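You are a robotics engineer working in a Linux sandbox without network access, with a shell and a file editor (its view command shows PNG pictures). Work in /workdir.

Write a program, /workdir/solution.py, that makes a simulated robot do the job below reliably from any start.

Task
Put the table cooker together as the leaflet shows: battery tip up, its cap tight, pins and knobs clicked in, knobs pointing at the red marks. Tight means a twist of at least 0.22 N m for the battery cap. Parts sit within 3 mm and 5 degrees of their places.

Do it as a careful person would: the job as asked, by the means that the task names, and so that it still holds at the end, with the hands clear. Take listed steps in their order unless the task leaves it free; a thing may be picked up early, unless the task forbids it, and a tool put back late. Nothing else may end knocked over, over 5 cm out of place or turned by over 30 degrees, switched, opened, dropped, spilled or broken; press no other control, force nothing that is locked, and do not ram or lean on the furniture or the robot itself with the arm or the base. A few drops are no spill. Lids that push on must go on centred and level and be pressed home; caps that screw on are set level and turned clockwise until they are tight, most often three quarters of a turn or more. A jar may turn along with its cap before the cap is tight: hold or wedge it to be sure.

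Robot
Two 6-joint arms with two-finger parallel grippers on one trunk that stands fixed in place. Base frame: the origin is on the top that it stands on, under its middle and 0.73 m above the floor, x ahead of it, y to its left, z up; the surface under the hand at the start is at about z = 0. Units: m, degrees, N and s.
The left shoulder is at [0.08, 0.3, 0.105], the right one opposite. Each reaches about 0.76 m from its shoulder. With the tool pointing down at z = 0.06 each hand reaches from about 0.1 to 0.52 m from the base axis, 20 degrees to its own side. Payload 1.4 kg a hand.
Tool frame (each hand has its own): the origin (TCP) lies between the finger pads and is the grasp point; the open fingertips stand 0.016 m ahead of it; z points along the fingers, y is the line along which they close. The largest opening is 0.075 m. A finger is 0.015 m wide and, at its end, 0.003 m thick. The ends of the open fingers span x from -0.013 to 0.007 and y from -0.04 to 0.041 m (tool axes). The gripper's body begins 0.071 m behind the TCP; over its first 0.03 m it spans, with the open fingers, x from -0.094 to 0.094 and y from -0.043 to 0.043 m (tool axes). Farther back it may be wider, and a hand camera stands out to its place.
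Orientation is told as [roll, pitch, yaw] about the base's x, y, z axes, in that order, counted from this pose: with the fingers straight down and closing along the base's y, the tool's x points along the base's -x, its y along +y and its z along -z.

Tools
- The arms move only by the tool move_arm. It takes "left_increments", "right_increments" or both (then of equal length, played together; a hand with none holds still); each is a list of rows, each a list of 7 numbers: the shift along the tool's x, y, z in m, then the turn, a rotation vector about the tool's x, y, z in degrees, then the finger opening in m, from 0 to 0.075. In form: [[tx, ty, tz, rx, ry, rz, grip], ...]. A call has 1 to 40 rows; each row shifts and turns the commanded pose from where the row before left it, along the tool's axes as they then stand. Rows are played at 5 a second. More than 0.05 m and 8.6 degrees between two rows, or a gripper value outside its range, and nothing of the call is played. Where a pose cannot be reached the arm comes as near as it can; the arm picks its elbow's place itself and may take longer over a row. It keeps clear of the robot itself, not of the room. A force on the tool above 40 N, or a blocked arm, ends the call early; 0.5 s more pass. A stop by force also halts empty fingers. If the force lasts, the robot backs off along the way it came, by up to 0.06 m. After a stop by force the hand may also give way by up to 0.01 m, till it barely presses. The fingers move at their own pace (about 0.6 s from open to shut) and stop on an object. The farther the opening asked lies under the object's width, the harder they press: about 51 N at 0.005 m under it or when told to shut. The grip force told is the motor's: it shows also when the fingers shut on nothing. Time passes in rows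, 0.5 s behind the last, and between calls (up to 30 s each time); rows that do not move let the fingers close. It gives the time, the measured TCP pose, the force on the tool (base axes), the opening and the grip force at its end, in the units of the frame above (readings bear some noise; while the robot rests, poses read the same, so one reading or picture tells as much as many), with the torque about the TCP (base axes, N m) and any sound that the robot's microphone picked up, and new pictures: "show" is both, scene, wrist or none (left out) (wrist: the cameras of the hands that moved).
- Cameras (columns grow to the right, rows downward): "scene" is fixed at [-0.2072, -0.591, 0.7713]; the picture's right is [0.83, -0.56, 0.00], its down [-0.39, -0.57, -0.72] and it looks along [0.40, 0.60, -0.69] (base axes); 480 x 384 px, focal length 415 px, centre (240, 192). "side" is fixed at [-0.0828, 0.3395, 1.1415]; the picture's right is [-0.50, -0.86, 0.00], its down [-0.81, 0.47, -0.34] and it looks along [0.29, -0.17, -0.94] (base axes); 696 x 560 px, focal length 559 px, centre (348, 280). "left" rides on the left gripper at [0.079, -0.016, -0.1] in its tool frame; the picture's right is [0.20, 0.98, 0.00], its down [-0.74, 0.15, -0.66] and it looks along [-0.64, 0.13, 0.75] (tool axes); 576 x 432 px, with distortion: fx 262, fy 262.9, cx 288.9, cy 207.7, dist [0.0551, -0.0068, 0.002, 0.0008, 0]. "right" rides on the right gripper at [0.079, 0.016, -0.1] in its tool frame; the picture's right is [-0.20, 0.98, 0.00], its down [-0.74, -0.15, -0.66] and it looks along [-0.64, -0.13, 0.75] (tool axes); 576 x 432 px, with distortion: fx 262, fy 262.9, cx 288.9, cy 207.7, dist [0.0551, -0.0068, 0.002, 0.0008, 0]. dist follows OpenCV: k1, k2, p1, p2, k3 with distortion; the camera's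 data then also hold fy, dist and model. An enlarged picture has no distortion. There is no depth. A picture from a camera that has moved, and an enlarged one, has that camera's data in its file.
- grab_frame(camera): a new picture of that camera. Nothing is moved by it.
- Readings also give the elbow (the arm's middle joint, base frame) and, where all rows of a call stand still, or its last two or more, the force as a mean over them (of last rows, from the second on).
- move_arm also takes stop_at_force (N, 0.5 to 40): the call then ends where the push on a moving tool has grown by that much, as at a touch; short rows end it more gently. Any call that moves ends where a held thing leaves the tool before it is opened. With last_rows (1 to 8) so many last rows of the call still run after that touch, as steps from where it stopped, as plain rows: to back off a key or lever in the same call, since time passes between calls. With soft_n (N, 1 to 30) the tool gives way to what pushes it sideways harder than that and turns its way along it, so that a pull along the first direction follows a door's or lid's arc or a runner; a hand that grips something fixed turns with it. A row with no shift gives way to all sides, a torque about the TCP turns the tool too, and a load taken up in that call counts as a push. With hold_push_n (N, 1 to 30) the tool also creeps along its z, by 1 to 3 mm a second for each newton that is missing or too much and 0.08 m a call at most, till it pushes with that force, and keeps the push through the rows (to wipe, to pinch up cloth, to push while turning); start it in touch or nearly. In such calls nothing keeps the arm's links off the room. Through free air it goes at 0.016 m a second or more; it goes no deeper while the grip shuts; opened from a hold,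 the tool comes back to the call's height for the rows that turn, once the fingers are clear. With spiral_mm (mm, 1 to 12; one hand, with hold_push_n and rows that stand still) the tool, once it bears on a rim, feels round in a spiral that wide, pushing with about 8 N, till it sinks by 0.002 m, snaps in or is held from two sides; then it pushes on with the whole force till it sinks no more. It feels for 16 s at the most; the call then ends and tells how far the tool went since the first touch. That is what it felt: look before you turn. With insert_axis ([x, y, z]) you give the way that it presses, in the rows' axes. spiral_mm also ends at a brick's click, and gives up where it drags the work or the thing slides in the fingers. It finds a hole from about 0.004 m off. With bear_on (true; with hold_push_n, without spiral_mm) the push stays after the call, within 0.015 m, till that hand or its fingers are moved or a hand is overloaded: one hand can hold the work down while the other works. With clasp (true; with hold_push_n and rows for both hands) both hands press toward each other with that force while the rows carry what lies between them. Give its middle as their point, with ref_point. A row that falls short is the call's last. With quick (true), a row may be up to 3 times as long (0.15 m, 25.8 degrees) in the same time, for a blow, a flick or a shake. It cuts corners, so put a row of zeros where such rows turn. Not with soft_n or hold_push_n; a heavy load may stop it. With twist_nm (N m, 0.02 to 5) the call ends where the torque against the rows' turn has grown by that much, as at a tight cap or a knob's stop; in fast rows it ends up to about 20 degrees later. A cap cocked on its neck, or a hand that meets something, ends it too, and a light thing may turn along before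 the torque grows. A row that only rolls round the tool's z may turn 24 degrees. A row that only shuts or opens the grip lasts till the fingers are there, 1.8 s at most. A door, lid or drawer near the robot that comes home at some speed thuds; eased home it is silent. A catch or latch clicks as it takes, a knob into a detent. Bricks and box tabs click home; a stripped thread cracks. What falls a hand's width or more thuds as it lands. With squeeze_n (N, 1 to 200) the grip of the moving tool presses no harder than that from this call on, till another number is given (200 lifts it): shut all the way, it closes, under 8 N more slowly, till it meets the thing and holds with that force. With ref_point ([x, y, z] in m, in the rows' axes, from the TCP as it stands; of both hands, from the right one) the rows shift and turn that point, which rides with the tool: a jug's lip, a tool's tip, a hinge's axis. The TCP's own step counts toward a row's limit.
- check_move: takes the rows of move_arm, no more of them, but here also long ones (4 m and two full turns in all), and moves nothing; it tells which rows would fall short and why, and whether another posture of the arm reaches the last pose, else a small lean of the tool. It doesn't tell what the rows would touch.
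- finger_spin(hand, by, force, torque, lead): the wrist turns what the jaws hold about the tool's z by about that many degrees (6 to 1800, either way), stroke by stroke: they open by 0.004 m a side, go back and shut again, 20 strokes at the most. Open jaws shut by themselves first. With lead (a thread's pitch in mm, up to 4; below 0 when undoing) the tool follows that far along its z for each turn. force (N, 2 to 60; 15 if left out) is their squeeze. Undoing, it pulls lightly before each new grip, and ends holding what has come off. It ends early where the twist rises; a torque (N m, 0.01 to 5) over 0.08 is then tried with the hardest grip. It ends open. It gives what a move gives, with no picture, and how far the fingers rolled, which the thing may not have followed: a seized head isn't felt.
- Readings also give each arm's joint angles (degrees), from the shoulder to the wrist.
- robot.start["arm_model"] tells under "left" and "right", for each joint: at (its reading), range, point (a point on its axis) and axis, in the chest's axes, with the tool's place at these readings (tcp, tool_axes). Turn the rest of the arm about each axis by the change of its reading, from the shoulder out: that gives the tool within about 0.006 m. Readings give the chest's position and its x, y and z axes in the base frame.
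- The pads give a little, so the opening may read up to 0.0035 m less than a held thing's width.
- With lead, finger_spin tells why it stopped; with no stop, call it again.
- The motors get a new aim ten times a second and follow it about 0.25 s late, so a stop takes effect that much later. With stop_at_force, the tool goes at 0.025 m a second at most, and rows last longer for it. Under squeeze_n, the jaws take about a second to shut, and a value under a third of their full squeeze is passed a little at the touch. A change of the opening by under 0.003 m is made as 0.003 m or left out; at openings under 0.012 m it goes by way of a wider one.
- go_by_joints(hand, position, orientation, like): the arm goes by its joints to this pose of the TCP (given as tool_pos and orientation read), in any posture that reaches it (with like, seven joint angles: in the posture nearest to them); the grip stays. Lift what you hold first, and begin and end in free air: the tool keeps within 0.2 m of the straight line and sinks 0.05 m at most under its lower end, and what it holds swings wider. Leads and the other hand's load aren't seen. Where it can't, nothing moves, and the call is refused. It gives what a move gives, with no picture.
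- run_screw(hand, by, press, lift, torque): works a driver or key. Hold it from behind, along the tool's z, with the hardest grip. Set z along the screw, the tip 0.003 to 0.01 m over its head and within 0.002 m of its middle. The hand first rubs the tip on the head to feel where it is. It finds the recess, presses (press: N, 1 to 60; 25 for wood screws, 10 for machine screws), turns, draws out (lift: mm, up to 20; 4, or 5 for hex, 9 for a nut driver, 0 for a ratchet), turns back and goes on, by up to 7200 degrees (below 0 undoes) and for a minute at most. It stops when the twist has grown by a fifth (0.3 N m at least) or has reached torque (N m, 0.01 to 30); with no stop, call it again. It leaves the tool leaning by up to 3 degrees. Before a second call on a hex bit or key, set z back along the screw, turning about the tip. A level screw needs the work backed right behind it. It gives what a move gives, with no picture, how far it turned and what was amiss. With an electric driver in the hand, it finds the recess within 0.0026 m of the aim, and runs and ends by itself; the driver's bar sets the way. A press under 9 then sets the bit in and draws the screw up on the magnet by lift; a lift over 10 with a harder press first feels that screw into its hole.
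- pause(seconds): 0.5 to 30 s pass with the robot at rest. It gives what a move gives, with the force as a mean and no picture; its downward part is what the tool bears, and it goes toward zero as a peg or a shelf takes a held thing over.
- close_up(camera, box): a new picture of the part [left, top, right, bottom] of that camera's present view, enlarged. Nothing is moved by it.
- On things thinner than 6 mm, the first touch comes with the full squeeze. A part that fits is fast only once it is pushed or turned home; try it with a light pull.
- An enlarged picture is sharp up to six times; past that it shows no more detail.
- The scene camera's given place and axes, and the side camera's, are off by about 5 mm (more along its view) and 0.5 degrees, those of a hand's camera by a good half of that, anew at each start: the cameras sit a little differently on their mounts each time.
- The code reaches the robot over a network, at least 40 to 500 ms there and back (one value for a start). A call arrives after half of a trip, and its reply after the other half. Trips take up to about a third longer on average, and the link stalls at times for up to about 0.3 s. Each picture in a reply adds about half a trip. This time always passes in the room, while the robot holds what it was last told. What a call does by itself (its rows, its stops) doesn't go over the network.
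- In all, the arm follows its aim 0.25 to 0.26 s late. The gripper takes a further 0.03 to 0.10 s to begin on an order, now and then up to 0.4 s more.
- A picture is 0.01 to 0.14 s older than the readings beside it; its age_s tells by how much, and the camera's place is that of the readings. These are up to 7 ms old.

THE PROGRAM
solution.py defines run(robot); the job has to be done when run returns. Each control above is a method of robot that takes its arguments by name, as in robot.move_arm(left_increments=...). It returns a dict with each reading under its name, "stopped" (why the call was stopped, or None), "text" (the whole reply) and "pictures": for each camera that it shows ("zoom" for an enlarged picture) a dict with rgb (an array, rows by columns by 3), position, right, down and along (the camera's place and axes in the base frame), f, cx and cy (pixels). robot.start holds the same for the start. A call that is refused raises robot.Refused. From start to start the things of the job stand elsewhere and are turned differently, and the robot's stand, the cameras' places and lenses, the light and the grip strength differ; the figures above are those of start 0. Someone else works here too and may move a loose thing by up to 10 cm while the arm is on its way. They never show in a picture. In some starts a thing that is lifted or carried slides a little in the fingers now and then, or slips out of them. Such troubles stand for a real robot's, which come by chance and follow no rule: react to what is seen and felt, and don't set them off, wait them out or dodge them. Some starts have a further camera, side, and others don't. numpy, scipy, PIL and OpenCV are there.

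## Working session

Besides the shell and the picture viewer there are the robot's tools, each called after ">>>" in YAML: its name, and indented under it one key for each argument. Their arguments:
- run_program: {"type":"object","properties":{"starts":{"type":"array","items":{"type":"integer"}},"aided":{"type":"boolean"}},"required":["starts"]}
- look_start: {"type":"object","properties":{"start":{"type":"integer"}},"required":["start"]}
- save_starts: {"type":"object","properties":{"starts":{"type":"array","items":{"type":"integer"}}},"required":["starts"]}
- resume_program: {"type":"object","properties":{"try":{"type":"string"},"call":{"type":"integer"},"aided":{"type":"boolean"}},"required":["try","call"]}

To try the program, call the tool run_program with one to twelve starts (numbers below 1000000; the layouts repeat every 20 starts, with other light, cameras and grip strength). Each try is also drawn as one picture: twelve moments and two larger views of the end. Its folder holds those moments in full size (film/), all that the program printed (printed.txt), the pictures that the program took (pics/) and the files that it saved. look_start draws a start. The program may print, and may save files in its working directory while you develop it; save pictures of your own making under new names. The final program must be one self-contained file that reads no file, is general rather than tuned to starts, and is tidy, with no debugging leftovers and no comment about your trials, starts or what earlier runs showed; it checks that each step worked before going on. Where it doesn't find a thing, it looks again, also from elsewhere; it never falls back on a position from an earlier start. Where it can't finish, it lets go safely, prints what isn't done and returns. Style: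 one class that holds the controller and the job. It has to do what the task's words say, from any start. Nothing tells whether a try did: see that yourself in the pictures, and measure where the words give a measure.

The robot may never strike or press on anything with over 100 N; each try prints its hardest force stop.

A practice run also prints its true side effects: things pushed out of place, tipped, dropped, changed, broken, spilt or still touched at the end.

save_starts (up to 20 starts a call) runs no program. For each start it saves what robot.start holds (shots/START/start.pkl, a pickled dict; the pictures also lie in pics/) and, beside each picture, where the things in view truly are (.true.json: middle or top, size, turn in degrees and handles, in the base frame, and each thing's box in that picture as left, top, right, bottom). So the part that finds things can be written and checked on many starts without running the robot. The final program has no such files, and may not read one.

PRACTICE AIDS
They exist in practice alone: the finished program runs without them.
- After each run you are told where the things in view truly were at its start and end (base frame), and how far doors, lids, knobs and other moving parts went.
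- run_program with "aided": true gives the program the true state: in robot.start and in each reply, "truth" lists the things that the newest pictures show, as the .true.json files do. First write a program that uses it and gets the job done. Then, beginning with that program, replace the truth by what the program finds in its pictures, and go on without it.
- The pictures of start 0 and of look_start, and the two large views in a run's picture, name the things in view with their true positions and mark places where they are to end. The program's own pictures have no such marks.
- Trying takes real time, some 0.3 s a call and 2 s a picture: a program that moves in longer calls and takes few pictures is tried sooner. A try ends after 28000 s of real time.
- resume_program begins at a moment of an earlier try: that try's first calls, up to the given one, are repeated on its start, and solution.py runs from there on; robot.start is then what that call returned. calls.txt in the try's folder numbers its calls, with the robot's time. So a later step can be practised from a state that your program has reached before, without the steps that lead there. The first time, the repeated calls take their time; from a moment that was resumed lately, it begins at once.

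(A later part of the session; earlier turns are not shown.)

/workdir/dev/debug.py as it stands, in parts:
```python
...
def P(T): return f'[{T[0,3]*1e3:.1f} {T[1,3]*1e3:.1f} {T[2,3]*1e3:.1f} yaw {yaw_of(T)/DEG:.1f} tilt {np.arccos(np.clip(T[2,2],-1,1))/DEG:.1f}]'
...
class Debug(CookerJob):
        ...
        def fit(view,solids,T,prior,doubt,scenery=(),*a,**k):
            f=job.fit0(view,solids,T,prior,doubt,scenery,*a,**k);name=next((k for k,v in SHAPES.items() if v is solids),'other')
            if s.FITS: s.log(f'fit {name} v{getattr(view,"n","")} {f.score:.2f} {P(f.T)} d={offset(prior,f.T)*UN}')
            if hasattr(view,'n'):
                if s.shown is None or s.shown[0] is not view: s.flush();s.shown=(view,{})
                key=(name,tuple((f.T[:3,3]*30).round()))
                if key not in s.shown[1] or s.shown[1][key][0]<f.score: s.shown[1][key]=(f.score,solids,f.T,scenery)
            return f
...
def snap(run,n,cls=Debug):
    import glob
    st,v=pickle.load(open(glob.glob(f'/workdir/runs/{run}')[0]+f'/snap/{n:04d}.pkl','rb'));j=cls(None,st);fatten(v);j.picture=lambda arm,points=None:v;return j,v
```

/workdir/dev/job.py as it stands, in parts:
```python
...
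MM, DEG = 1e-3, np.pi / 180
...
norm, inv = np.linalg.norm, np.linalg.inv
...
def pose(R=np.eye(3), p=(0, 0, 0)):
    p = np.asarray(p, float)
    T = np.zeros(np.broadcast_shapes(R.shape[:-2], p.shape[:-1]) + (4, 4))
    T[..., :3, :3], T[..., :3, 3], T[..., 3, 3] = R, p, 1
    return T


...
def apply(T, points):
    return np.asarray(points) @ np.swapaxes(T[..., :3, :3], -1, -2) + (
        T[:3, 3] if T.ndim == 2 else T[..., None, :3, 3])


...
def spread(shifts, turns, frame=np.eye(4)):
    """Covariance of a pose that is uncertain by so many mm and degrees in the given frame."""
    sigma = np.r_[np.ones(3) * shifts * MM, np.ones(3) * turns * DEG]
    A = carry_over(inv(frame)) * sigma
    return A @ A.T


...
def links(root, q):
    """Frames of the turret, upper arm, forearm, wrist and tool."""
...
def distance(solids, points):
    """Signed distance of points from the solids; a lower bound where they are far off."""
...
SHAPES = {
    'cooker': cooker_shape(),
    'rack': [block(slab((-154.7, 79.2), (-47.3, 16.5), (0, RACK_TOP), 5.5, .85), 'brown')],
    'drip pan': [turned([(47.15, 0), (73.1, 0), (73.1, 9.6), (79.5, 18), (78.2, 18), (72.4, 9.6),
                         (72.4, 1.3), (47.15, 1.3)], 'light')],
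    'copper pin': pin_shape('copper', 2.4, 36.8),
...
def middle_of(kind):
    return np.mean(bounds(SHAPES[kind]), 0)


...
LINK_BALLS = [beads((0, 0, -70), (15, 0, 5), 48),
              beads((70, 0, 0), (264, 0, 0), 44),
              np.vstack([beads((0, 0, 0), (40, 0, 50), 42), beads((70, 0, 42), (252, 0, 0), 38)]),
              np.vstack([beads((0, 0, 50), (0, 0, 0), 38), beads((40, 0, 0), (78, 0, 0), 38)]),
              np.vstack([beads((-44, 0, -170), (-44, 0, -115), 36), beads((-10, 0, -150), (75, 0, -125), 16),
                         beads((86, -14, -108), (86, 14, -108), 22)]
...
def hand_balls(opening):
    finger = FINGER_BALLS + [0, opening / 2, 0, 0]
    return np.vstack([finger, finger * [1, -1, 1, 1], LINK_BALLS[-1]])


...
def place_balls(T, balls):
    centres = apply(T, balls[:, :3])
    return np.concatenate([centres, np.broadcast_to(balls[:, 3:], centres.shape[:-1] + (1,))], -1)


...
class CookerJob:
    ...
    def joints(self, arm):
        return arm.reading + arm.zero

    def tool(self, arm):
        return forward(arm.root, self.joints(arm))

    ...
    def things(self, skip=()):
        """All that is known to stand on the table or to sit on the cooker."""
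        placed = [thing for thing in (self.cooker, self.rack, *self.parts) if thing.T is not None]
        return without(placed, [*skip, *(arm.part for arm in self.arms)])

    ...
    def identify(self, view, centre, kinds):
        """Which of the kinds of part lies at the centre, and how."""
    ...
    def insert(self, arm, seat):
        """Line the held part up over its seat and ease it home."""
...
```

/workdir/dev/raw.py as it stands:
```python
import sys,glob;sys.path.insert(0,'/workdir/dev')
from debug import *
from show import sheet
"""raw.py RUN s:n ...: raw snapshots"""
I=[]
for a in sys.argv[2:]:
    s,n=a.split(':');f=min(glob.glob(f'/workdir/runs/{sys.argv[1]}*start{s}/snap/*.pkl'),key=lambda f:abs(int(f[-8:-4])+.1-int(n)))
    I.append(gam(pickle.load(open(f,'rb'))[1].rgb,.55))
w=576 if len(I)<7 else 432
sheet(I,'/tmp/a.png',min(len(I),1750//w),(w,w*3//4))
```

```bash
cd /workdir/dev; sed -n '/def gaps/,$p' src/6_class.py
```

```text
    def gaps(self, arm, q, opening, load=None, skip=()):
        """For postures and each ball of links, fingers, hand and load: its gap to anything, and its height."""
        frames = links(arm.root, q)
        hand = hand_balls(opening) if load is None else np.vstack([hand_balls(opening), load])
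        balls = np.concatenate([place_balls(T, B) for T, B in zip(frames, LINK_BALLS[:-1] + [hand])][:0:-1], 1)
        flat = balls.reshape(-1, 4)
        gap = np.minimum(self.room_at(flat[:, :3], skip) - flat[:, 3], ball_gap(flat, self.robot_balls(arm)))
        gap = gap.reshape(len(q), -1)
        gap[:, -1] = np.minimum(gap[:, -1], own_gap(q - arm.zero) + 3 * MM)
        for barred in arm.barred:
            gap[:, -1] = np.minimum(gap[:, -1], .15 * (norm((q - barred) * JOINT_WEIGHT, axis=1) - .2))
        return gap, (balls[..., 2] - balls[..., 3])[:, :-len(LINK_BALLS[1])]

    def clearance(self, arm, q, opening, load=None, skip=()):
        """For each posture, the least gap to anything and the least height over the table."""
        return [values.min(1) for values in self.gaps(arm, q, opening, load, skip)]

    def room_at(self, points, skip=()):
        """How far points are from the room and from all that stands on the table."""
        gap = np.minimum(distance(self.room.solids, apply(inv(self.room.T), points)), distance(BASE_PLATES, points))
        for thing in self.things(skip):
            span = corners(SHAPES[thing.kind], thing.T)
            away = box_distance(span.min(0), span.max(0), points)
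            near = away < np.minimum(gap, .08)
            if near.any():
                away[near] = distance(SHAPES[thing.kind], apply(inv(thing.T), points[near]))
            gap = np.minimum(gap, away)
        if self.clutter is not None:
            gap = np.minimum(gap, np.hypot(on_chart(self.clutter, points), np.maximum(points[:, 2] - .1, 0)))
        return gap

    def load(self, arm):
        return place_balls(arm.hold, SKINS[arm.part.kind]) if arm.part else None

    # ------------------------------------------------------------ moving

    def rows(self, arm, aims):
        """The increments that take the commanded pose through joint postures."""
        poses = forward(arm.told_root, np.vstack([arm.aim, aims]))
        steps = offset(poses[:-1], poses[1:])
        return np.c_[steps[:, :3], steps[:, 3:] / DEG, np.full(len(steps), arm.grip)].tolist()

    def play(self, arm, aims, **options):
        """Command a row of joint postures; tells whether they all ran."""
        aims = np.clip(aims, JOINT_MIN, JOINT_MAX)
        for first in range(0, len(aims), 40):
            batch = aims[first:first + 40]
            reply = self.call('move_arm', **{arm.side + '_increments': self.rows(arm, batch)}, **options)
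            fell_short = 'out of reach' in reply['text']
            arm.aim = arm.reading if reply['stopped'] or fell_short else batch[-1]
            if fell_short:
                self.realign(arm)
            if reply['stopped'] or fell_short and abs(arm.reading - batch[-1]).max() > 5 * DEG:
                return False
        return True

    def in_reach(self, arm, aims):
        """Ask whether the arm would follow postures; the first that it would not is barred from now on."""
        aims = np.array(aims)[np.unique(np.linspace(0, len(aims) - 1, 40).round().astype(int))]
        text = self.call('check_move', **{arm.side + '_increments': self.rows(arm, aims)})['text']
        short = re.search(r'short: row (\d+)', text)
        if short:
            arm.barred.append(aims[int(short[1]) - 1] + arm.zero)
        return not short

    def realign(self, arm):
        """Give the commanded pose anew as a whole, since increments let it drift."""
        T = forward(arm.told_root, arm.aim)
        angles = Rotation.from_matrix((T @ inv(DOWN))[:3, :3]).as_euler('xyz', degrees=True)
        with suppress(RuntimeError):
            self.call('go_by_joints', hand=arm.side, position=T[:3, 3].tolist(), orientation=angles.tolist(),
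                      like=self.reply[arm.side + '_joint angles'])

    def move(self, arm, aims, **options):
        if not self.play(arm, aims, **options):
            raise RuntimeError(f'the {arm.side} arm was held up: {self.reply["stopped"] or "out of reach"}')

    def paced(self, arm, postures):
        """Aims along straight joint paths through true postures, slowing at each."""
        aims = [arm.aim]
        for q in postures:
            end = q - arm.zero + arm.sag
            count = int(1.3 * len(interpolate(aims[-1], end, .04, 7.5 * DEG))) + 1
            pace = np.minimum(np.minimum(np.arange(count) + 1, count - np.arange(count)), max(count / 5, 1))
            aims += list(aims[-1] + (end - aims[-1]) * (np.cumsum(pace) / pace.sum())[:, None])
        return aims[1:]

    def route(self, arm, goal):
        """Postures on a free way to the goal, the shortest through a lazily checked road map; None if there is none."""
        start, opening, load = self.joints(arm), max(self.opening(arm), arm.grip), self.load(arm)
        ends = np.array([start, goal])
        end_gaps, end_heights = self.clearance(arm, ends, opening, load)
        end_points = forward(arm.root, ends)[:, :3, 3]

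        def free(q):
            gap, height = self.clearance(arm, q, opening, load)
            away = norm((forward(arm.root, q)[:, None, :3, 3] - end_points)[..., :2], axis=2)
            return ((gap > np.minimum((end_gaps - 2 * MM - .2 * abs(end_gaps) + .2 * away).min(1), .018))
                    & (height > np.minimum((end_heights - 2 * MM + .6 * away).min(1), self.headroom)))

        nodes, checked = ends, {}
        for scatter in (0, .2, .35, .6, .9, .9):
            if scatter:
                mix = self.random.choice([0, 1, .3, .5, .7], (70, 1))
                fresh = start + mix * (goal - start) + scatter * self.random.normal(size=(70, 6))
                fresh[:, 1:4] += (PARK - fresh)[:, 1:4] * self.random.uniform(0, scatter, (70, 1))
                fresh = np.clip(fresh, JOINT_MIN + 3 * DEG, JOINT_MAX - 3 * DEG)
                nodes = np.vstack([nodes, fresh[self.well_posed(arm, fresh) & free(fresh)]])
            lengths = norm((nodes[:, None] - nodes) * JOINT_WEIGHT, axis=2) + .15
            for _ in range(120):
                for edge in [edge for edge, ok in checked.items() if not ok]:
                    lengths[edge] = lengths[edge[::-1]] = 0
                before, path = dijkstra(lengths, indices=1, return_predecessors=True)[1], [0]
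                if before[0] < 0:
                    break
                while path[-1] != 1:
                    path.append(before[path[-1]])
                for edge in zip(path, path[1:]):
                    if edge not in checked:
                        q = interpolate(*nodes[list(edge)], .012, 6 * DEG)
                        checked[edge] = self.well_posed(arm, q).all() and free(q[::4]).all() and free(q).all()
                    if not checked[edge]:
                        break
                else:
                    return nodes[path[1:]]
        return None

    def lead(self, arm, force):
        """How far the joints must be led for the hand or its load to push straight down."""
        return force * push_lead(arm.root, self.joints(arm), arm.hold[:3, 3] if arm.part else np.zeros(3))

    def aims_for(self, arm, tools, slack, force=0.):
        """Aims through tool poses, each joint led by a multiple of its dead band that slack gives for the postures."""
        q, room = self.postures(arm, tools)
        if room[-1] < -3 * DEG:
            raise RuntimeError(f'the {arm.side} arm does not reach that far')
        aims = q - arm.zero + arm.sag + slack(q) * dead_band(q[-1]) + self.lead(arm, force)
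        return np.vstack([interpolate(arm.aim, aims[0], .03, 7 * DEG)[1:-1], aims])

    def sweep(self, arm, tools, force=0., **options):
        """Go smoothly through tool poses, with each joint led ahead of its friction; tells whether all rows ran."""
        def ahead(q):
            pace = np.gradient(q, axis=0)
            return np.tanh(4 * pace / (abs(pace).max(0) + .02 * DEG))
        return self.play(arm, self.aims_for(arm, tools, ahead, force), **options)

    def jiggle(self, arm, tools, sizes, force=0.):
        """Go through tool poses with a slight shake that frees the joints."""
        self.move(arm, self.aims_for(arm, tools, lambda q: shake(sizes), force), quick=True)

    def ease(self, arm, target, speed=.02, rows=11, force=0.):
        """Go straight to a tool pose with a shake that dies away over so many rows."""
        start = forward(arm.root, arm.aim + arm.zero - arm.sag)
        way = offset(start, target)
        count = int(max(norm(way[:3]) / (.2 * speed), norm(way[3:]) / (2 * DEG))) + 1
        tools = nudge(start, way * np.minimum(np.arange(1, count + rows + 2) / count, 1)[:, None])
        self.jiggle(arm, tools, np.r_[np.full(count, 2.5), np.linspace(2.5, 1.1, rows), 0], force)

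    def settle(self, arm, target, tolerance, tries=3):
        """Bring the tool, or the part in it, to rest within a tolerance, learning how the joints sag."""
        goal, point = inverse(arm.root, target)[0], arm.hold if arm.part else np.eye(4)
        for _ in range(tries):
            self.ease(arm, target, speed=.04)
            error = offset(self.tool(arm) @ point, target @ point)
            miss = ((target - self.tool(arm)) @ point)[:3, 3]
            arm.sag = np.clip(arm.sag + .6 * (goal - self.joints(arm)), -DEG, DEG)
            if max(norm(miss * [1, 1, .4]), .04 * norm(error[3:])) < tolerance:
                break
        return error

    def set_grip(self, arm, opening):
        arm.grip = opening
        self.move(arm, [arm.aim])

    def well_posed(self, arm, q):
        """Which postures the arm will really take when it is told their tool poses."""
        again, room = inverse(arm.root, forward(arm.root, q))
        return (room > -4 * DEG) & (abs(again - q).max(-1) < 1e-4)

    def travel(self, arm, goal, rest=2, beyond=()):
        """Go to a posture with the other arm out of the way; tells whether it and the poses beyond are in reach."""
        self.park(self.other(arm))
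        self.realign(arm)
        return self.make_way(arm, goal, rest, [inverse(arm.root, T)[0] - arm.zero for T in beyond])

    def make_way(self, arm, goal, rest=0, beyond=()):
        for _ in range(4):
            postures = self.route(arm, goal)
            if postures is None:
                break
            aims = self.paced(arm, postures)
            if self.in_reach(arm, [*aims, *beyond]):
                self.move(arm, aims + aims[-1:] * rest)
                return True
            if norm((arm.barred[-1] - goal) * JOINT_WEIGHT) < .25:
                break
        return False

    def parked(self, arm):
        return abs(self.joints(arm) - arm.park).max() < 6 * DEG

    def park(self, arm):
        if not (self.parked(arm) or self.make_way(arm, arm.park)):
            raise RuntimeError(f'the {arm.side} arm cannot draw back')

    def postures(self, arm, tools):
        """True joint angles for tool poses, and the room left at the joint limits."""
        q, room = inverse(arm.root, tools)
        return q, np.minimum(room + 3 * DEG, np.minimum(q - arm.zero - JOINT_MIN, JOINT_MAX - q + arm.zero).min(-1))
```

```bash
cd /workdir/dev; python raw.py 027 188:215 188:219 188:224 188:240 188:289 188:293 188:297 188:322 188:369; awk '$1>=211 && $1<=300' ../runs/027_start188/log.txt | grep -E "match|PLAN|sight_part" | cut -c1-170 | head -50; grep -n "copper" ../runs/027_start188/log.txt | head -8 | cut -c1-200
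```

```text
 211   PLAN ring cover  left final=False c0.2 t10 [463.8 463.2 0.0 yaw -0.0 tilt 0.0] -> [160.0 60.0 0.0 yaw -120.0 tilt 0.0] cpu 2
 214     > sight_part left ring cover[463.8 463.2 0.0 yaw -0.0 tilt 0.0] [463.8 463.2 0.0 yaw -0.0 tilt 0.0] 0.022 
 215      match ring cover v215 merit 0.75 score 0.79
 215     < sight_part [463.3 464.7 2.2 yaw -0.0 tilt 0.8] cpu 0.2
 218     > sight_part left ring cover[463.8 463.2 0.0 yaw -0.0 tilt 0.0] [463.3 464.7 2.2 yaw -0.0 tilt 0.8] 0.008 
 219      match ring cover v219 merit 0.72 score 0.77
 219     < sight_part [463.8 463.0 2.8 yaw -0.0 tilt 0.6] cpu 0.3
 224    match ring cover v224 merit 0.72 score 0.77
 228    match ring cover v228 merit 0.66 score 0.71
 228    match ring cover v228 merit 0.64 score 0.71
 236   PLAN copper pin  left final=False c0.0 t-80 [485.2 469.2 5.5 yaw 36.0 tilt 90.0] -> [198.4 -120.0 5.5 yaw -63.4 tilt 90.0] cpu 2
 240     > sight_part left copper pin[485.2 469.2 5.5 yaw -80.6 tilt 90.0] [485.2 469.2 5.5 yaw -80.6 tilt 90.0] 0.022 
 241      match copper pin v241 merit 0.08 score 0.11
 245    match fallen copper pin v245 merit 0.00 score 0.31 [540.7 400.2 4.4 yaw 7.0 tilt 79.8] cpu 5
 249    match fallen copper pin v249 merit 0.00 score 0.17 [494.1 529.1 36.5 yaw -165.4 tilt 145.1] cpu 5
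 293    match copper pin v293 merit 0.83 score 0.84
 293   PLAN ring cover  right final=False c0.0 t0 [160.0 60.0 0.0 yaw 70.0 tilt 0.0] -> [340.0 -120.0 0.0 yaw 0.0 tilt 0.0] cpu 6
 298     > sight_part right ring cover[160.0 60.0 0.0 yaw -120.0 tilt 0.0] [160.0 60.0 0.0 yaw -120.0 tilt 0.0] 0.022 
 299      match ring cover v299 merit 0.69 score 0.76
 299     < sight_part [159.0 59.7 -1.4 yaw -120.0 tilt 0.4] cpu 0.2
19: 175 FOUND copper pin[485.2 469.2 5.5 yaw -80.6 tilt 90.0]
87: 211 > fit_part copper pin[485.2 469.2 5.5 yaw -80.6 tilt 90.0] 
88: 211  > advance copper pin[485.2 469.2 5.5 yaw -80.6 tilt 90.0] 
119: 236  > advance copper pin[485.2 469.2 5.5 yaw -80.6 tilt 90.0] 
120: 236   PLAN copper pin  left final=False c0.0 t-80 [485.2 469.2 5.5 yaw 36.0 tilt 90.0] -> [198.4 -120.0 5.5 yaw -63.4 tilt 90.0] cpu 2
123: 240     > sight_part left copper pin[485.2 469.2 5.5 yaw -80.6 tilt 90.0] [485.2 469.2 5.5 yaw -80.6 tilt 90.0] 0.022 
124: 241      match copper pin v241 merit 0.08 score 0.11
127: 241  > advance copper pin 
```

View /tmp/a.png

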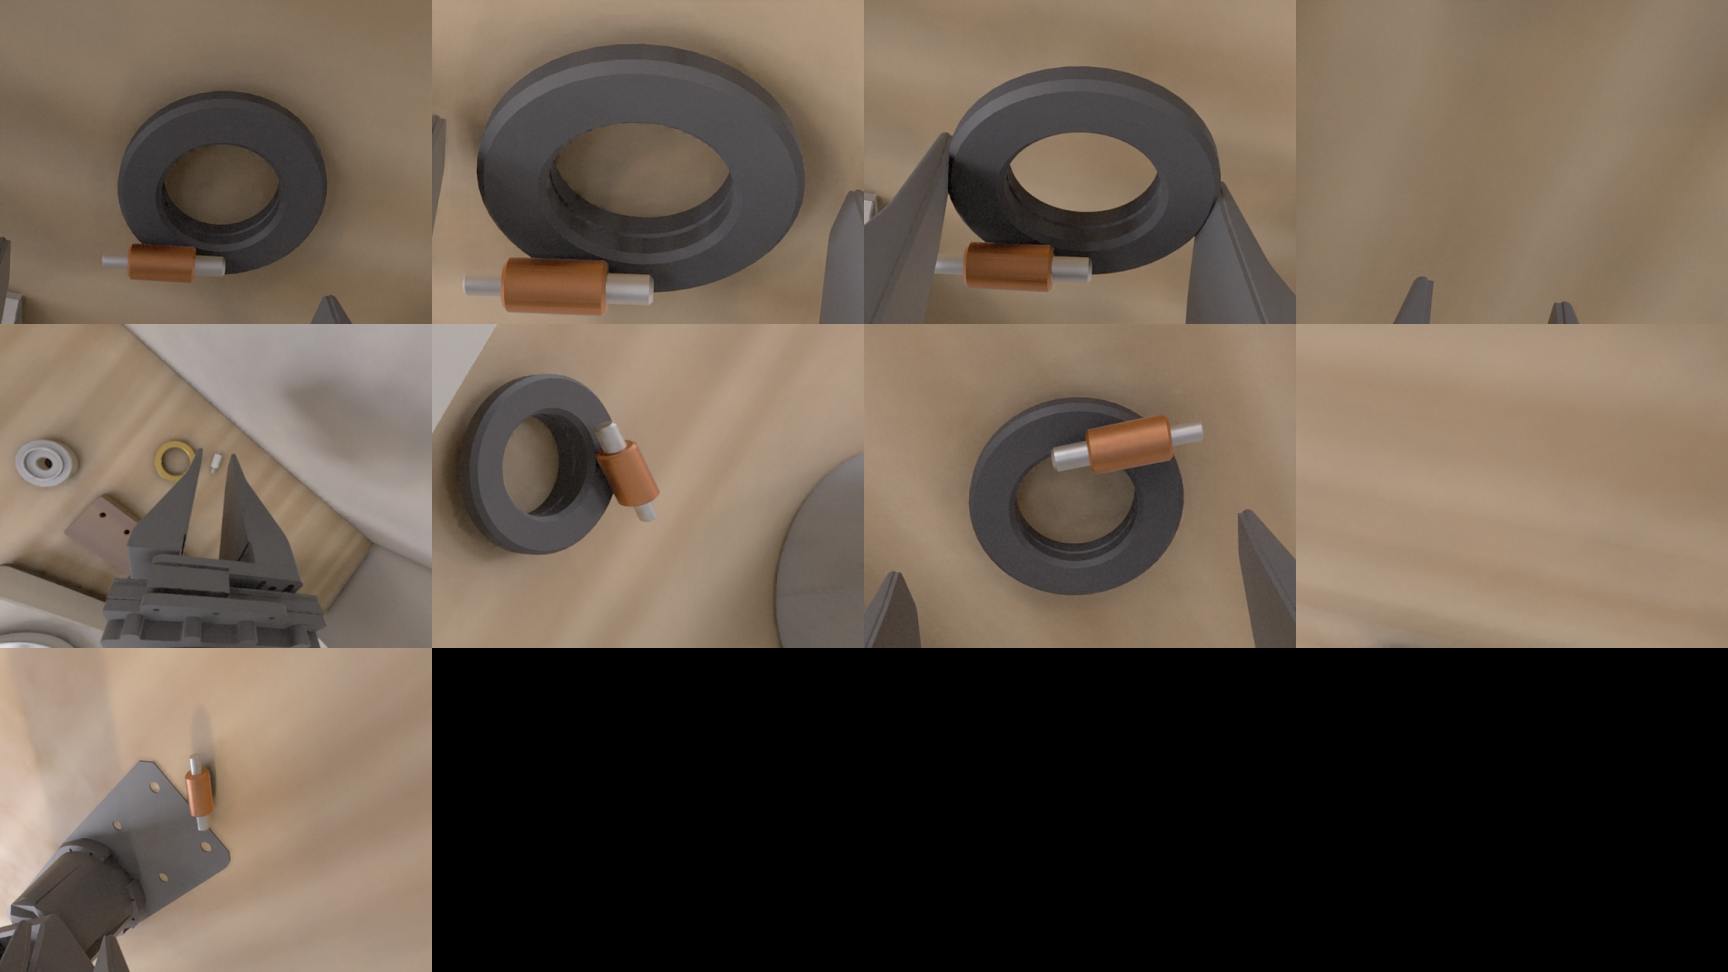

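```bash
cd /workdir/dev; cat > t14.py <<'EOF'
import sys,os;sys.path.insert(0,'/workdir/dev');os.chdir('/tmp')
from debug import *
for run,n,c in(('027*start188',293,(150,35)),('027*start188',215,(485,469)),('027*start188',219,(485,469)),('027*start188',299,(150,35))):
    j,v=snap(run,n);v.arm=j.left if v.arm.side=='left' else j.right;kind='copper pin';j.parts[1].T=None;j.FITS=False
    f=j.identify(v,np.r_[c,8]*MM,{kind})
    if not f: print(n,'none');continue
    eye=v.T[:3,3];m=apply(f.T,middle_of(kind));print(n,'identify',f'{f.merit:.2f}',P(f.T),(m*1e3).round(1),'eye dist',round(norm(m-eye)*1e3))
    for z in (5.5,11,17.5,25):
        T=pose(p=eye+(m-eye)*(z*MM-eye[2])/(m-eye)[2]-m)@f.T
        for zs in (.5,30):
            g=fit(v,SHAPES[kind],T,T,spread((10,10,zs),(.7,.7,15),inv(T)@pose(p=apply(T,middle_of(kind))))+spread(0,(3,3,0),pose(p=middle_of(kind))),(),(7,5,3,2,1.5,1.3))
            print('   z0',z,'slack',zs,f'score {g.score:.2f}',(apply(g.T,middle_of(kind))*1e3).round(1),end=' | ')
        print()
EOF
timeout 100 python t14.py; for d in ../runs/02[4567]_start*; do grep -hE "FOUND (copper|white) pin" $d/log.txt | sed "s/^/${d: -3} /" | awk '{printf "%s ", $0}'; echo; done | sed 's/ *[0-9]* FOUND//g' | grep pin | awk '{print $1%20, $0}' | sort -n | cut -c1-150 | awk '$1==8||$1==5||$1==19'
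```

```text
293 none
215 none
219 none
299 none
5 125 copper pin[408.8 403.8 5.5 yaw -114.9 tilt 90.0] 125 white pin[465.7 433.0 2.1 yaw -175.1 tilt 71.4] 
5 165 copper pin[406.7 407.6 5.5 yaw -115.3 tilt 90.0] 165 white pin[466.2 434.2 5.3 yaw -174.6 tilt 70.6] 
5 185 copper pin[407.4 407.4 5.5 yaw -114.8 tilt 90.0] 185 white pin[469.5 430.4 3.6 yaw -174.9 tilt 70.7] 
8 128 copper pin[484.0 468.6 15.6 yaw 99.9 tilt 90.2] 128 white pin[382.7 490.7 5.5 yaw 107.6 tilt 90.0] 
8 148 copper pin[483.4 469.2 16.9 yaw 99.9 tilt 91.3] 148 white pin[382.9 490.9 5.5 yaw 108.0 tilt 90.0] 
8 168 copper pin[478.9 471.5 5.5 yaw -78.6 tilt 90.0] 168 white pin[377.2 491.5 5.5 yaw 107.5 tilt 90.0] 
8 188 copper pin[485.2 469.2 5.5 yaw -80.6 tilt 90.0] 188 white pin[382.5 489.8 5.5 yaw 108.3 tilt 90.0] 
19 159 copper pin[183.7 429.5 -0.1 yaw 110.4 tilt 69.8] 159 white pin[456.0 502.8 5.5 yaw -153.9 tilt 90.0] 
```

```bash
cd /workdir/dev; awk '$1>=430 && $1<=470' ../runs/027_start193/log.txt | grep -vE "^ *[0-9]+ +[<>] (pick|approach|put|advance|recover|sight)" | cut -c1-330 | head -40; echo ======; awk '$1>=448 && $1<=462' ../runs/027_start180/log.txt | grep -E "PLAN|settle|match" | cut -c1-200;  awk '$1>=560 && $1<=580' ../runs/027_start180/log.txt | grep -E "PLAN|settle|match" | cut -c1-200; echo =====; awk '$1>=856 && $1<=872' ../runs/027_start181/log.txt | grep -E "PLAN|settle|match" | cut -c1-200; echo =====; awk '$1>=1030 && $1<=1070' ../runs/027_start185/log.txt | grep -E "PLAN|settle|CHECKM" | cut -c1-220
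```

```text
 431     SEATED crown v431 score 0.92 [-0.1  0.4 -0.6  0.2 -0.4  0. ]
 431    < check_seat True cpu 1.7
 431 < fit_part None cpu 5.7
 431 CHECKPOINT 05 real 1300 cpu 88 clock 879.4 rss 361 at 17:51:15
 431 > fit_part ring cover[523.6 695.9 0.0 yaw -0.0 tilt 0.0] 
 431   PLAN ring cover  left final=True c6.4 t38 [523.6 695.9 0.0 yaw 20.0 tilt 0.0] -> [354.8 364.4 84.0 yaw 73.5 tilt 0.0] cpu 1
 435      match ring cover v435 merit 0.80 score 0.82
 437     settle x2 [ 5.6  0.5  6.5  0.2  1.  -0.4] sag [ 0.03  0.12 -0.68  0.34 -0.02  0.01]
 437    ! approach: RuntimeError('the fingers do not get round the ring cover')
 437   ! pick: RuntimeError('the fingers do not get round the ring cover')
 437  ! advance: RuntimeError('the fingers do not get round the ring cover')
 441   PLAN ring cover  left final=True c10.4 t38 [523.6 695.9 0.0 yaw 20.0 tilt 0.0] -> [354.8 364.4 84.0 yaw 73.5 tilt 0.0] cpu 1
 445      match ring cover v445 merit 0.80 score 0.83
 446     settle x1 [-2.4  0.1 -2.3 -0.2 -0.3  0. ] sag [ 0.01 -0.12 -0.6   0.26 -0.05 -0.03]
 447     STOPPED stopped in row 5 (left hand): the force on the tool passed its limit at 40 N (the readings are from after the stop); the commanded pose is now the measured one
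 447    ! approach: RuntimeError('the left arm was held up: stopped in row 5 (left hand): the force on the tool passed its limit at 40 N (the readings are from after the stop); the commanded pose is now the measured one')
 447   ! pick: RuntimeError('the left arm was held up: stopped in row 5 (left hand): the force on the tool passed its limit at 40 N (the readings are from after the stop); the commanded pose is now the measured one')
 447  ! advance: RuntimeError('the left arm was held up: stopped in row 5 (left hand): the force on the tool passed its limit at 40 N (the readings are from after the stop); the commanded pose is now the measured one')
 451   PLAN ring cover  left final=True c14.4 t38 [523.6 695.9 0.0 yaw 20.0 tilt 0.0] -> [354.8 364.4 84.0 yaw 73.5 tilt 0.0] cpu 1
 455      match ring cover v455 merit 0.79 score 0.82
 457     settle x2 [-1.8 -1.5 -0.  -0.  -0.2  0.1] sag [-0.03 -0.23 -0.28  0.09 -0.08 -0.08]
 459     settle x2 [-2.7  0.3 -1.8 -0.1 -0.3  0.1] sag [-0.06 -0.22 -0.01  0.06 -0.07 -0.04]
 460      match ring cover v460 merit 0.79 score 0.82
 463     settle x3 [-0.2  1.6  0.6 -0.1 -0.  -0.1] sag [ 0.1  -0.35  0.06 -0.04 -0.03  0.02]
 464    grip 0.0 57.8 59.0
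 466    match ring cover v466 merit 0.75 score 0.79
 466    load change [-0.6 -0.   1.2 -0.4  0.1 -0. ] vs plan (tool) [-0.5 -0.  -0.7] opening 57.8
 470    match ring cover v470 merit 0.79 score 0.80
 470    load change [ 0.  0. -0.  0. -0. -0.] vs plan (tool) [-0.5 -0.  -0.7] opening 57.8
 470    > insert left [354.8 364.4 84.0 yaw 73.5 tilt 0.0] 
======
 449      match burner head v449 merit 0.71 score 0.78
 450     settle x1 [-0.3  1.3  0.6 -0.1 -0.2  0.2] sag [ 0.12 -0.13 -0.19  0.06 -0.18  0.27]
 454     settle x4 [-3.4 -1.3  4.4  0.5 -1.1  0.2] sag [ 0.2   0.49  0.49 -0.58  1.    0.48]
 458   PLAN burner head  left final=True c0.5 t10 [-36.0 417.9 0.0 yaw 180.0 tilt 0.0] -> [255.0 211.2 61.0 yaw 3.6 tilt 0.0] cpu 0
 462      match burner head v462 merit 0.67 score 0.81
 560   PLAN ring cover  left final=True c0.8 t10 [457.0 527.9 0.0 yaw -10.0 tilt 0.0] -> [255.0 211.2 84.0 yaw 13.6 tilt 0.0] cpu 0
 566      match ring cover v566 merit 0.83 score 0.87
 568     settle x2 [ 0.2  7.6 24.8 -2.1  1.8 -0.6] sag [-0.94  1.    0.78 -1.   -1.   -1.  ]
 572   PLAN ring cover  left final=True c1.7 t20 [457.0 527.9 0.0 yaw 70.0 tilt 0.0] -> [255.0 211.2 84.0 yaw 23.6 tilt 0.0] cpu 0
 576      match ring cover v576 merit 0.83 score 0.86
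 578     settle x2 [-3.4  2.9 -3.7  0.4 -0.  -0.2] sag [-0.07 -0.09  0.01 -0.19 -0.24 -0.16]
 579     settle x1 [-1.3  1.5 -1.6  0.2  0.1  0. ] sag [ 0.09 -0.26  0.02 -0.1  -0.1   0.01]
 580      match ring cover v580 merit 0.78 score 0.81
=====
 857   PLAN collar  right final=True c1.8 t-10 [-15.7 -165.2 0.0 yaw 150.0 tilt 0.0] -> [190.2 117.1 56.0 yaw -41.6 tilt 0.0] cpu 1
 861      match collar v861 merit 0.50 score 0.54
 862     settle x1 [ 0.6  0.9  0.5 -0.4  0.4  0.2] sag [ 0.01 -0.09 -0.15 -0.01  0.11  0.16]
 863     settle x1 [-0.8  0.3  5.1 -0.2 -0.   0.1] sag [-0.03  0.3   0.28 -0.79  0.03  0.17]
 868   PLAN collar  right final=True c2.6 t10 [-15.7 -165.2 0.0 yaw 180.0 tilt 0.0] -> [190.2 117.1 56.0 yaw 68.4 tilt 0.0] cpu 1
=====
1031   PLAN collar  right final=True c6.4 t-38 [152.8 -295.9 0.0 yaw 0.0 tilt 0.0] -> [300.7 39.3 56.0 yaw 157.5 tilt 0.0] cpu 3
1033     CHECKMOVE right hand would fall short: row 31 (row 31: the arm would meet the robot's body; short by 0.009 m and 0.0 degrees; no clear posture reaches the last pose from here; it does with the tool turned by [-1
1037   PLAN collar 0.0025 right final=True c9.4 t-38 [152.8 -295.9 0.0 yaw 20.0 tilt 0.0] -> [300.7 39.3 56.0 yaw 157.5 tilt 0.0] cpu 4
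1039     CHECKMOVE right hand would fall short: row 20 (row 20: the arm would meet the robot's body; short by 0.027 m and 0.0 degrees; no clear posture reaches the last pose from here; it does with the tool turned by [-1
1039   PLAN collar 0.005 right final=True c8.9 t-44 [152.8 -295.9 0.0 yaw 70.0 tilt 0.0] -> [300.7 39.3 56.0 yaw 157.5 tilt 0.0] cpu 6
1041     CHECKMOVE right hand would fall short: row 27 (row 27: the arm would meet the robot's body; short by 0.034 m and 0.0 degrees; no clear posture reaches the last pose from here; it does with the tool turned by [-1
1041   PLAN collar 0.005 right final=True c9.2 t-44 [152.8 -295.9 0.0 yaw -40.0 tilt 0.0] -> [300.7 39.3 56.0 yaw 157.5 tilt 0.0] cpu 6
1046     settle x1 [ 0.2  0.2 -0.5  0.   0.1 -0.1] sag [-0.02 -0.2  -0.12 -0.06 -0.11 -0.02]
1048     settle x2 [-7.3  0.9  7.  -0.3 -0.7 -0.6] sag [-0.    1.    0.97 -1.   -0.45 -0.51]
1052   PLAN collar 0.005 right final=True c11.6 t-38 [152.8 -295.9 0.0 yaw 40.0 tilt 0.0] -> [300.7 39.3 56.0 yaw 157.5 tilt 0.0] cpu 6
1054     CHECKMOVE right hand would fall short: row 22, 23 (row 22: the arm would meet the robot's body; short by 0.004 m and 2.0 degrees; no clear posture reaches the last pose from here; it does with the tool turned by
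1054   PLAN collar 0.005 right final=True c12.5 t-38 [152.8 -295.9 0.0 yaw -20.0 tilt 0.0] -> [300.7 39.3 56.0 yaw 157.5 tilt 0.0] cpu 6
1060     settle x2 [-0.2 -0.2 -2.3 -0.1 -0.6  0.3] sag [-0.19 -0.08  0.15 -0.14 -0.09 -0.09]
1061     settle x1 [-0.6 -0.1 -0.6 -0.1 -0.  -0. ] sag [-0.25 -0.03  0.03 -0.09 -0.09 -0.16]
1065     settle x3 [-0.8  0.  -0.1 -0.1 -0.2  0.1] sag [-0.35 -0.05 -0.13 -0.4  -0.1  -0.23]
```

```bash
cd /workdir/dev; cat > t15.py <<'EOF'
import sys,os;sys.path.insert(0,'/workdir/dev');os.chdir('/tmp')
from debug import *
for a in sys.argv[2:]:
    s,n=a.split(':');j,v=snap(f'{sys.argv[1]}*start{s}',int(n));arm=j.left if v.arm.side=='left' else j.right
    q=j.joints(arm);print(a,'q',(q/DEG).round(1),'aim-read',((arm.aim-arm.reading)/DEG).round(1),'F',j.reply[arm.side+'_contact_force'],'tool',P(j.tool(arm)),'room',P(j.room.T))
    frames=links(arm.root,q[None])
    for name,T,B in zip(['turret','upper','fore','wrist','hand'],frames,LINK_BALLS[:-1]+[hand_balls(arm.grip)]):
        b=place_balls(T,B)[0];out=[]
        for nm,S,U in [('room',j.room.solids,j.room.T)]+[(t.kind,SHAPES[t.kind],t.T) for t in j.things()]:
            g=distance(S,apply(inv(U),b[:,:3]))-b[:,3];k=g.argmin()
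            if g[k]<.03: out.append(f'{nm} {g[k]*1e3:.0f} ball {(B[k]*1e3).round()}')
        print('   ',name,out)
EOF
timeout 100 python t15.py 027 180:566 180:449 180:576 193:435 193:445 181:861; awk '$1>=560 && $1<=572' ../runs/027_start180/log.txt | cut -c1-200; sed -n '560,572p' ../runs/027_start180/calls.txt; python raw.py 027 180:566 180:449 181:861
```

```text
180:566 q [29.5 40.7 57.5 73.7  8.1 39.6] aim-read [ 0.1  2.6  0.3 -2.4 -1.8 -0.4] F [-6.6, -3.8, 5.8] tool [451.8 519.4 84.7 yaw 169.4 tilt 168.2] room [626.3 620.7 0.0 yaw 0.2 tilt 0.0]
    turret ['cooker 28 ball [  8.   0. -32.  48.]']
    upper []
    fore []
    wrist ['room 24 ball [78.  0.  0. 38.]']
    hand ['room 9 ball [-54. -50. -47.  10.]']
180:449 q [114.4 -27.7 137.8  69.1  -1.4  95.3] aim-read [ 0.2  0.3  1.  -0.7  0.7 -0.6] F [3.3, 0.9, 2.3] tool [-39.9 418.8 68.2 yaw -160.9 tilt 178.7] room [626.3 620.7 0.0 yaw 0.2 tilt 0.0]
    turret []
    upper []
    fore []
    wrist []
    hand []
180:576 q [ 28.5  33.5  76.7  54.9 -13.3 -39.6] aim-read [-0.4  1.6 -1.7  0.9 -0.8 -0.6] F [-8.3, -3.8, -2.5] tool [455.1 519.4 54.5 yaw -110.2 tilt 159.8] room [626.3 620.7 0.0 yaw 0.2 tilt 0.0]
    turret ['cooker 28 ball [  8.   0. -32.  48.]']
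    upper []
    fore []
    wrist []
    hand ['room 20 ball [ -8. -27. -82.  23.]', 'ring cover 28 ball [ 4. 39. 15.  1.]']
193:435 q [42.7 54.  43.1 46.6 12.9 19.1] aim-read [ 0.2  2.1 -2.2  0.3  0.8 -0.5] F [-10.6, -10.6, -3.6] tool [514.4 690.5 72.4 yaw -161.1 tilt 141.6] room [728.6 773.2 0.0 yaw 0.2 tilt 0.0]
    turret []
    upper []
    fore []
    wrist ['room 28 ball [78.  0.  0. 38.]']
    hand ['room 19 ball [-60.  52. -57.  12.]']
193:445 q [42.6 55.3 41.  48.5 12.8 18.1] aim-read [ 0.5  1.2 -0.5 -1.2  1.   0.6] F [-10.6, -10.4, -2.9] tool [514.5 688.3 68.9 yaw -159.6 tilt 142.6] room [728.6 773.2 0.0 yaw 0.2 tilt 0.0]
    turret []
    upper []
    fore []
    wrist ['room 27 ball [78.  0.  0. 38.]']
    hand ['room 19 ball [-60.  52. -57.  12.]']
181:861 q [126.9  -7.3 129.4  66.8   4.4 -23. ] aim-read [ 0.2  0.9 -1.1 -0.8 -0.6  0.3] F [4.6, -2.6, -1.5] tool [-10.1 -168.6 59.5 yaw -29.9 tilt 169.3] room [627.0 673.0 0.0 yaw 0.0 tilt 0.0]
    turret []
    upper []
    fore []
    wrist []
    hand []
 560     SEATED crown v560 score 0.93 [-0.4 -0.2 -0.4 -0.6  0.   0. ]
 560    < check_seat True cpu 1.3
 560   < put True cpu 4.5
 560  < advance None cpu 8.8
 560 < fit_part None cpu 8.8
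 560 CHECKPOINT 05 real 1681 cpu 115 clock 1263.3 rss 385 at 17:57:42
 560 > fit_part ring cover[457.0 527.9 0.0 yaw -0.0 tilt 0.0] 
 560  > advance ring cover[457.0 527.9 0.0 yaw -0.0 tilt 0.0] 
 560   PLAN ring cover  left final=True c0.8 t10 [457.0 527.9 0.0 yaw -10.0 tilt 0.0] -> [255.0 211.2 84.0 yaw 13.6 tilt 0.0] cpu 0
 560   > pick  
 560    > approach  
 565     > sight_part left ring cover[457.0 527.9 0.0 yaw -0.0 tilt 0.0] [457.0 527.9 0.0 yaw -0.0 tilt 0.0] 0.022 
 566      match ring cover v566 merit 0.83 score 0.87
 566     < sight_part [457.4 528.9 0.7 yaw -0.0 tilt 0.6] cpu 0.2
 568     settle x2 [ 0.2  7.6 24.8 -2.1  1.8 -0.6] sag [-0.94  1.    0.78 -1.   -1.   -1.  ]
 568    ! approach: RuntimeError('the fingers do not get round the ring cover')
 568   ! pick: RuntimeError('the fingers do not get round the ring cover')
 568  ! advance: RuntimeError('the fingers do not get round the ring cover')
 568  > recover  
 572  > advance ring cover[457.0 527.9 0.0 yaw -0.0 tilt 0.0] 
 572   PLAN ring cover  left final=True c1.7 t20 [457.0 527.9 0.0 yaw 70.0 tilt 0.0] -> [255.0 211.2 84.0 yaw 23.6 tilt 0.0] cpu 0
 572   > pick  
 572    > approach  
560 1264.9 s close_up
561 1265.6 s check_move
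562 1271.9 s move_arm
563 1272.9 s go_by_joints
564 1273.4 s check_move
565 1278.7 s move_arm
566 1278.9 s close_up
567 1283.0 s move_arm
568 1286.5 s move_arm
569 1288.0 s move_arm
570 1290.5 s move_arm
571 1290.8 s check_move
572 1295.1 s move_arm
```

View /tmp/a.png

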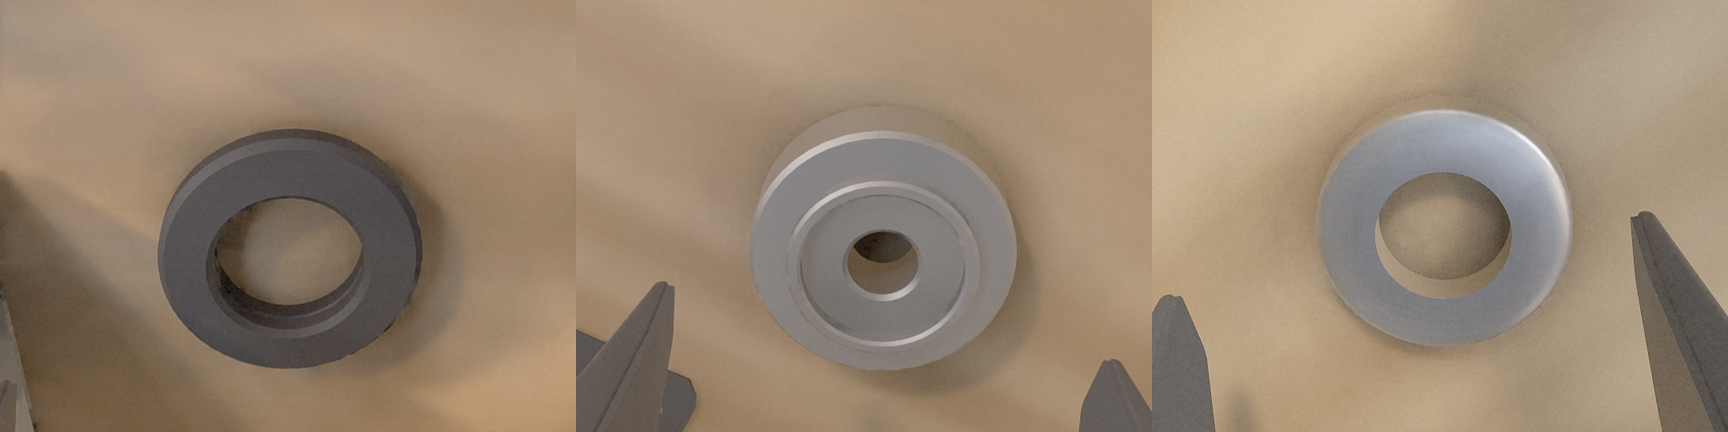

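```bash
cd /workdir/dev; for d in ../runs/027_start*; do echo "${d: -3} $(grep -E 'SEATED (black|red) knob' $d/log.txt | sed -E 's/.*SEATED (b|r)[a-z]* knob v[0-9]+ score//' | tr -s ' ' | tr '\n' ' ') cap $(grep STROKE $d/log.txt | awk '{s+=$5} END{print NR, s}')"; done; awk '$1>=440 && $1<=500' ../runs/027_start187/log.txt | grep -E "PLAN|STOPPED|TEXT|press|feed|coax|!" | cut -c1-180; echo; awk '$1>=770 && $1<=800' ../runs/027_start193/log.txt | grep -E "PLAN|STOPPED|load change|CHECKM|!" | cut -c1-180; sed -n '/^def find_leaflets/,/^def \|^# /p' src/*.py; grep -n "LEAFLET\|^WALLS" src/*.py | head
```

```text
180  0.75 [ 0.2 0.4 1.7 0.1 -0.5 -0.4]  0.71 [ 0.1 -0. 0.5 0.6 0.4 -0.1]  cap 7 739.7
181  0.69 [-0.1 -0.3 0.1 -1.3 0.1 -0.4]  0.76 [-0.2 -0.2 0.3 -0.9 -0.3 -0.2]  cap 7 740.5
182  0.78 [-0.1 0.3 1.7 -0.7 0. -0.1]  0.71 [ 0.1 0.3 0.1 0.5 -0.2 -0.6]  cap 8 626.9
184  0.72 [ 1. 0.1 0.5 0.5 -0.4 0.1]  0.73 [ 0.1 -0.3 0.3 -0.9 -0.2 0.1]  cap 7 742.5
185  0.76 [ 0.7 0.3 0.9 0.7 -0.1 0.3]  0.79 [ 0.1 -0.2 0.4 -0.7 -0.1 0.3]  cap 10 755
186  0.80 [ 0.1 0.4 1.9 -0.8 0. -0.3]  0.79 [ 0.3 1.4 -0.1 1.4 -1. 0.4]  cap 7 739.4
187  0.76 [-0.2 0.1 0.7 -0.1 0.6 -0.4]  0.72 [ 0.4 0.6 0.3 0.7 -0.7 -0.7]  cap 7 739.4
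188  0.73 [-0.3 0.1 0.6 0.5 0.8 0.3]  0.72 [ 0.3 0.3 0.2 0.6 -0.5 -0.7]  cap 10 755
193  0.74 [0.2 0.1 1.6 0.4 0.5 0.2]  0.73 [ 0.1 0.4 0.2 0.8 -0.1 -0.7]  cap 7 739.4
195  0.77 [ 0.2 0. 2.3 0. -0.1 -0.6]  0.76 [ 0.2 -0. 0.6 -0.4 0.3 -0.7]  cap 7 740.1
196  0.75 [ 0.1 -0. 0.8 -0.5 -0.6 -0.4]  0.74 [ 0.3 0.3 0.3 1.1 -0.6 0.1]  cap 7 742.9
197  0.73 [ 0.4 -0.4 0. -0.7 -1. -0.4]  0.74 [ 0.2 -0. 0.8 -0.3 -0.9 -0.5]  cap 7 741.4
 468     < feed 0.007663 cpu 0.2
 468     > press left 33 
 474      STOPPED stopped in row 4 (left hand): the arm was blocked; the commanded pose is now the measured one
 474      pressed F [-1.2, 2.2, 3.3] lead [0. 0. 0. 0. 0. 0.]
 475     < press False cpu 0.0
 477    ! insert: RuntimeError('the white pin does not go in')
 477   ! put: RuntimeError('the white pin does not go in')
 477  ! advance: RuntimeError('the white pin does not go in')
 479   PLAN held final=False c2.7 [290.5 54.0 61.5 yaw -44.9 tilt 90.0]
 493   PLAN white pin  right final=True c4.3 t-35 [290.5 54.0 61.5 yaw -44.9 tilt 90.0] -> [284.3 177.3 62.0 yaw -51.5 tilt 0.0] cpu 2

 772   PLAN cap  left final=True c4.9 t-38 [506.1 -85.5 0.0 yaw 80.0 tilt 0.0] -> [429.3 231.7 64.0 yaw -126.5 tilt 0.0] cpu 1
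 786    load change [ 0.   0.3 -0.6  1.3 -3.  -0. ] vs plan (tool) [-3.5  0.5  4.3] opening 44.8
 786    PLAN held final=True c1.4 [429.3 231.7 64.0 yaw -126.5 tilt 0.0]
 787    PLAN held final=True c1.4 [429.3 231.7 64.0 yaw -126.5 tilt 0.0]
 788    PLAN held final=True c1.4 [429.3 231.7 64.0 yaw -126.5 tilt 0.0]
 789    PLAN held final=True c1.4 [429.3 231.7 64.0 yaw -126.5 tilt 0.0]
 790    PLAN held final=True c1.4 [429.3 231.7 64.0 yaw -126.5 tilt 0.0]
 791   ! put: RuntimeError('the cap cannot be brought to its place')
 791  ! advance: RuntimeError('the cap cannot be brought to its place')
 793   PLAN held final=False c2.2 [200.0 580.0 0.0 yaw 180.0 tilt 0.0]
 798    load change [-0.5 -0.2 -0.1 -1.2  1.9  0. ] vs plan (tool) [-3.2  0.2  4.7] opening 44.8
def find_leaflets(paper, corner, cooker):
    """The leaflet behind the cooker, and whatever hides the front wall's foot at the table's far end."""
    cells, width = grid((-.3, -.05), (-1.4, 0), 5 * MM), round(LEAFLET_WIDTH / (5 * MM))
    paper = on_chart(paper, apply(corner, cells.reshape(-1, 3))).reshape(cells.shape[:2]).astype(np.float32)
    kernel = np.zeros((11, width + 12), np.float32)
    kernel[:3, 6:-6], kernel[3:, 6:-6], kernel[3:, :6], kernel[3:, -6:] = -1, 3 / 8, -3 / 8, -3 / 8
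    match = cv2.filter2D(paper - .5, -1, kernel, anchor=(6, 3), borderType=cv2.BORDER_CONSTANT)
    behind = abs(cells[..., 1] + LEAFLET_WIDTH / 2 - (inv(corner) @ cooker)[1, 3]) < .15
    row, column = np.unravel_index((match * behind).argmax(), match.shape)
    foot, side = cells[row, column, :2] - 2.5 * MM
    far = cells[0, np.argmax(np.cumsum(paper[min(row + 2, len(paper) - 1):, :column + 1].mean(0) - .75)), 1]
    return [leaflet_shape(foot, (side, side + LEAFLET_WIDTH)), leaflet_shape(foot, (-2, far))]


def on_chart(values, points):
src/6_class.py:13:WALLS = [block(box((0, 2e3), (-3e3, 1e3), (0, 2e3))), block(box((-2e3, 1e3), (0, 2e3), (0, 2e3)))]
src/6_class.py:14:TABLE_DEPTH, LEAFLET_WIDTH = .8, .42
src/6_class.py:37:    cells, width = grid((-.3, -.05), (-1.4, 0), 5 * MM), round(LEAFLET_WIDTH / (5 * MM))
src/6_class.py:42:    behind = abs(cells[..., 1] + LEAFLET_WIDTH / 2 - (inv(corner) @ cooker)[1, 3]) < .15
src/6_class.py:46:    return [leaflet_shape(foot, (side, side + LEAFLET_WIDTH)), leaflet_shape(foot, (-2, far))]
```

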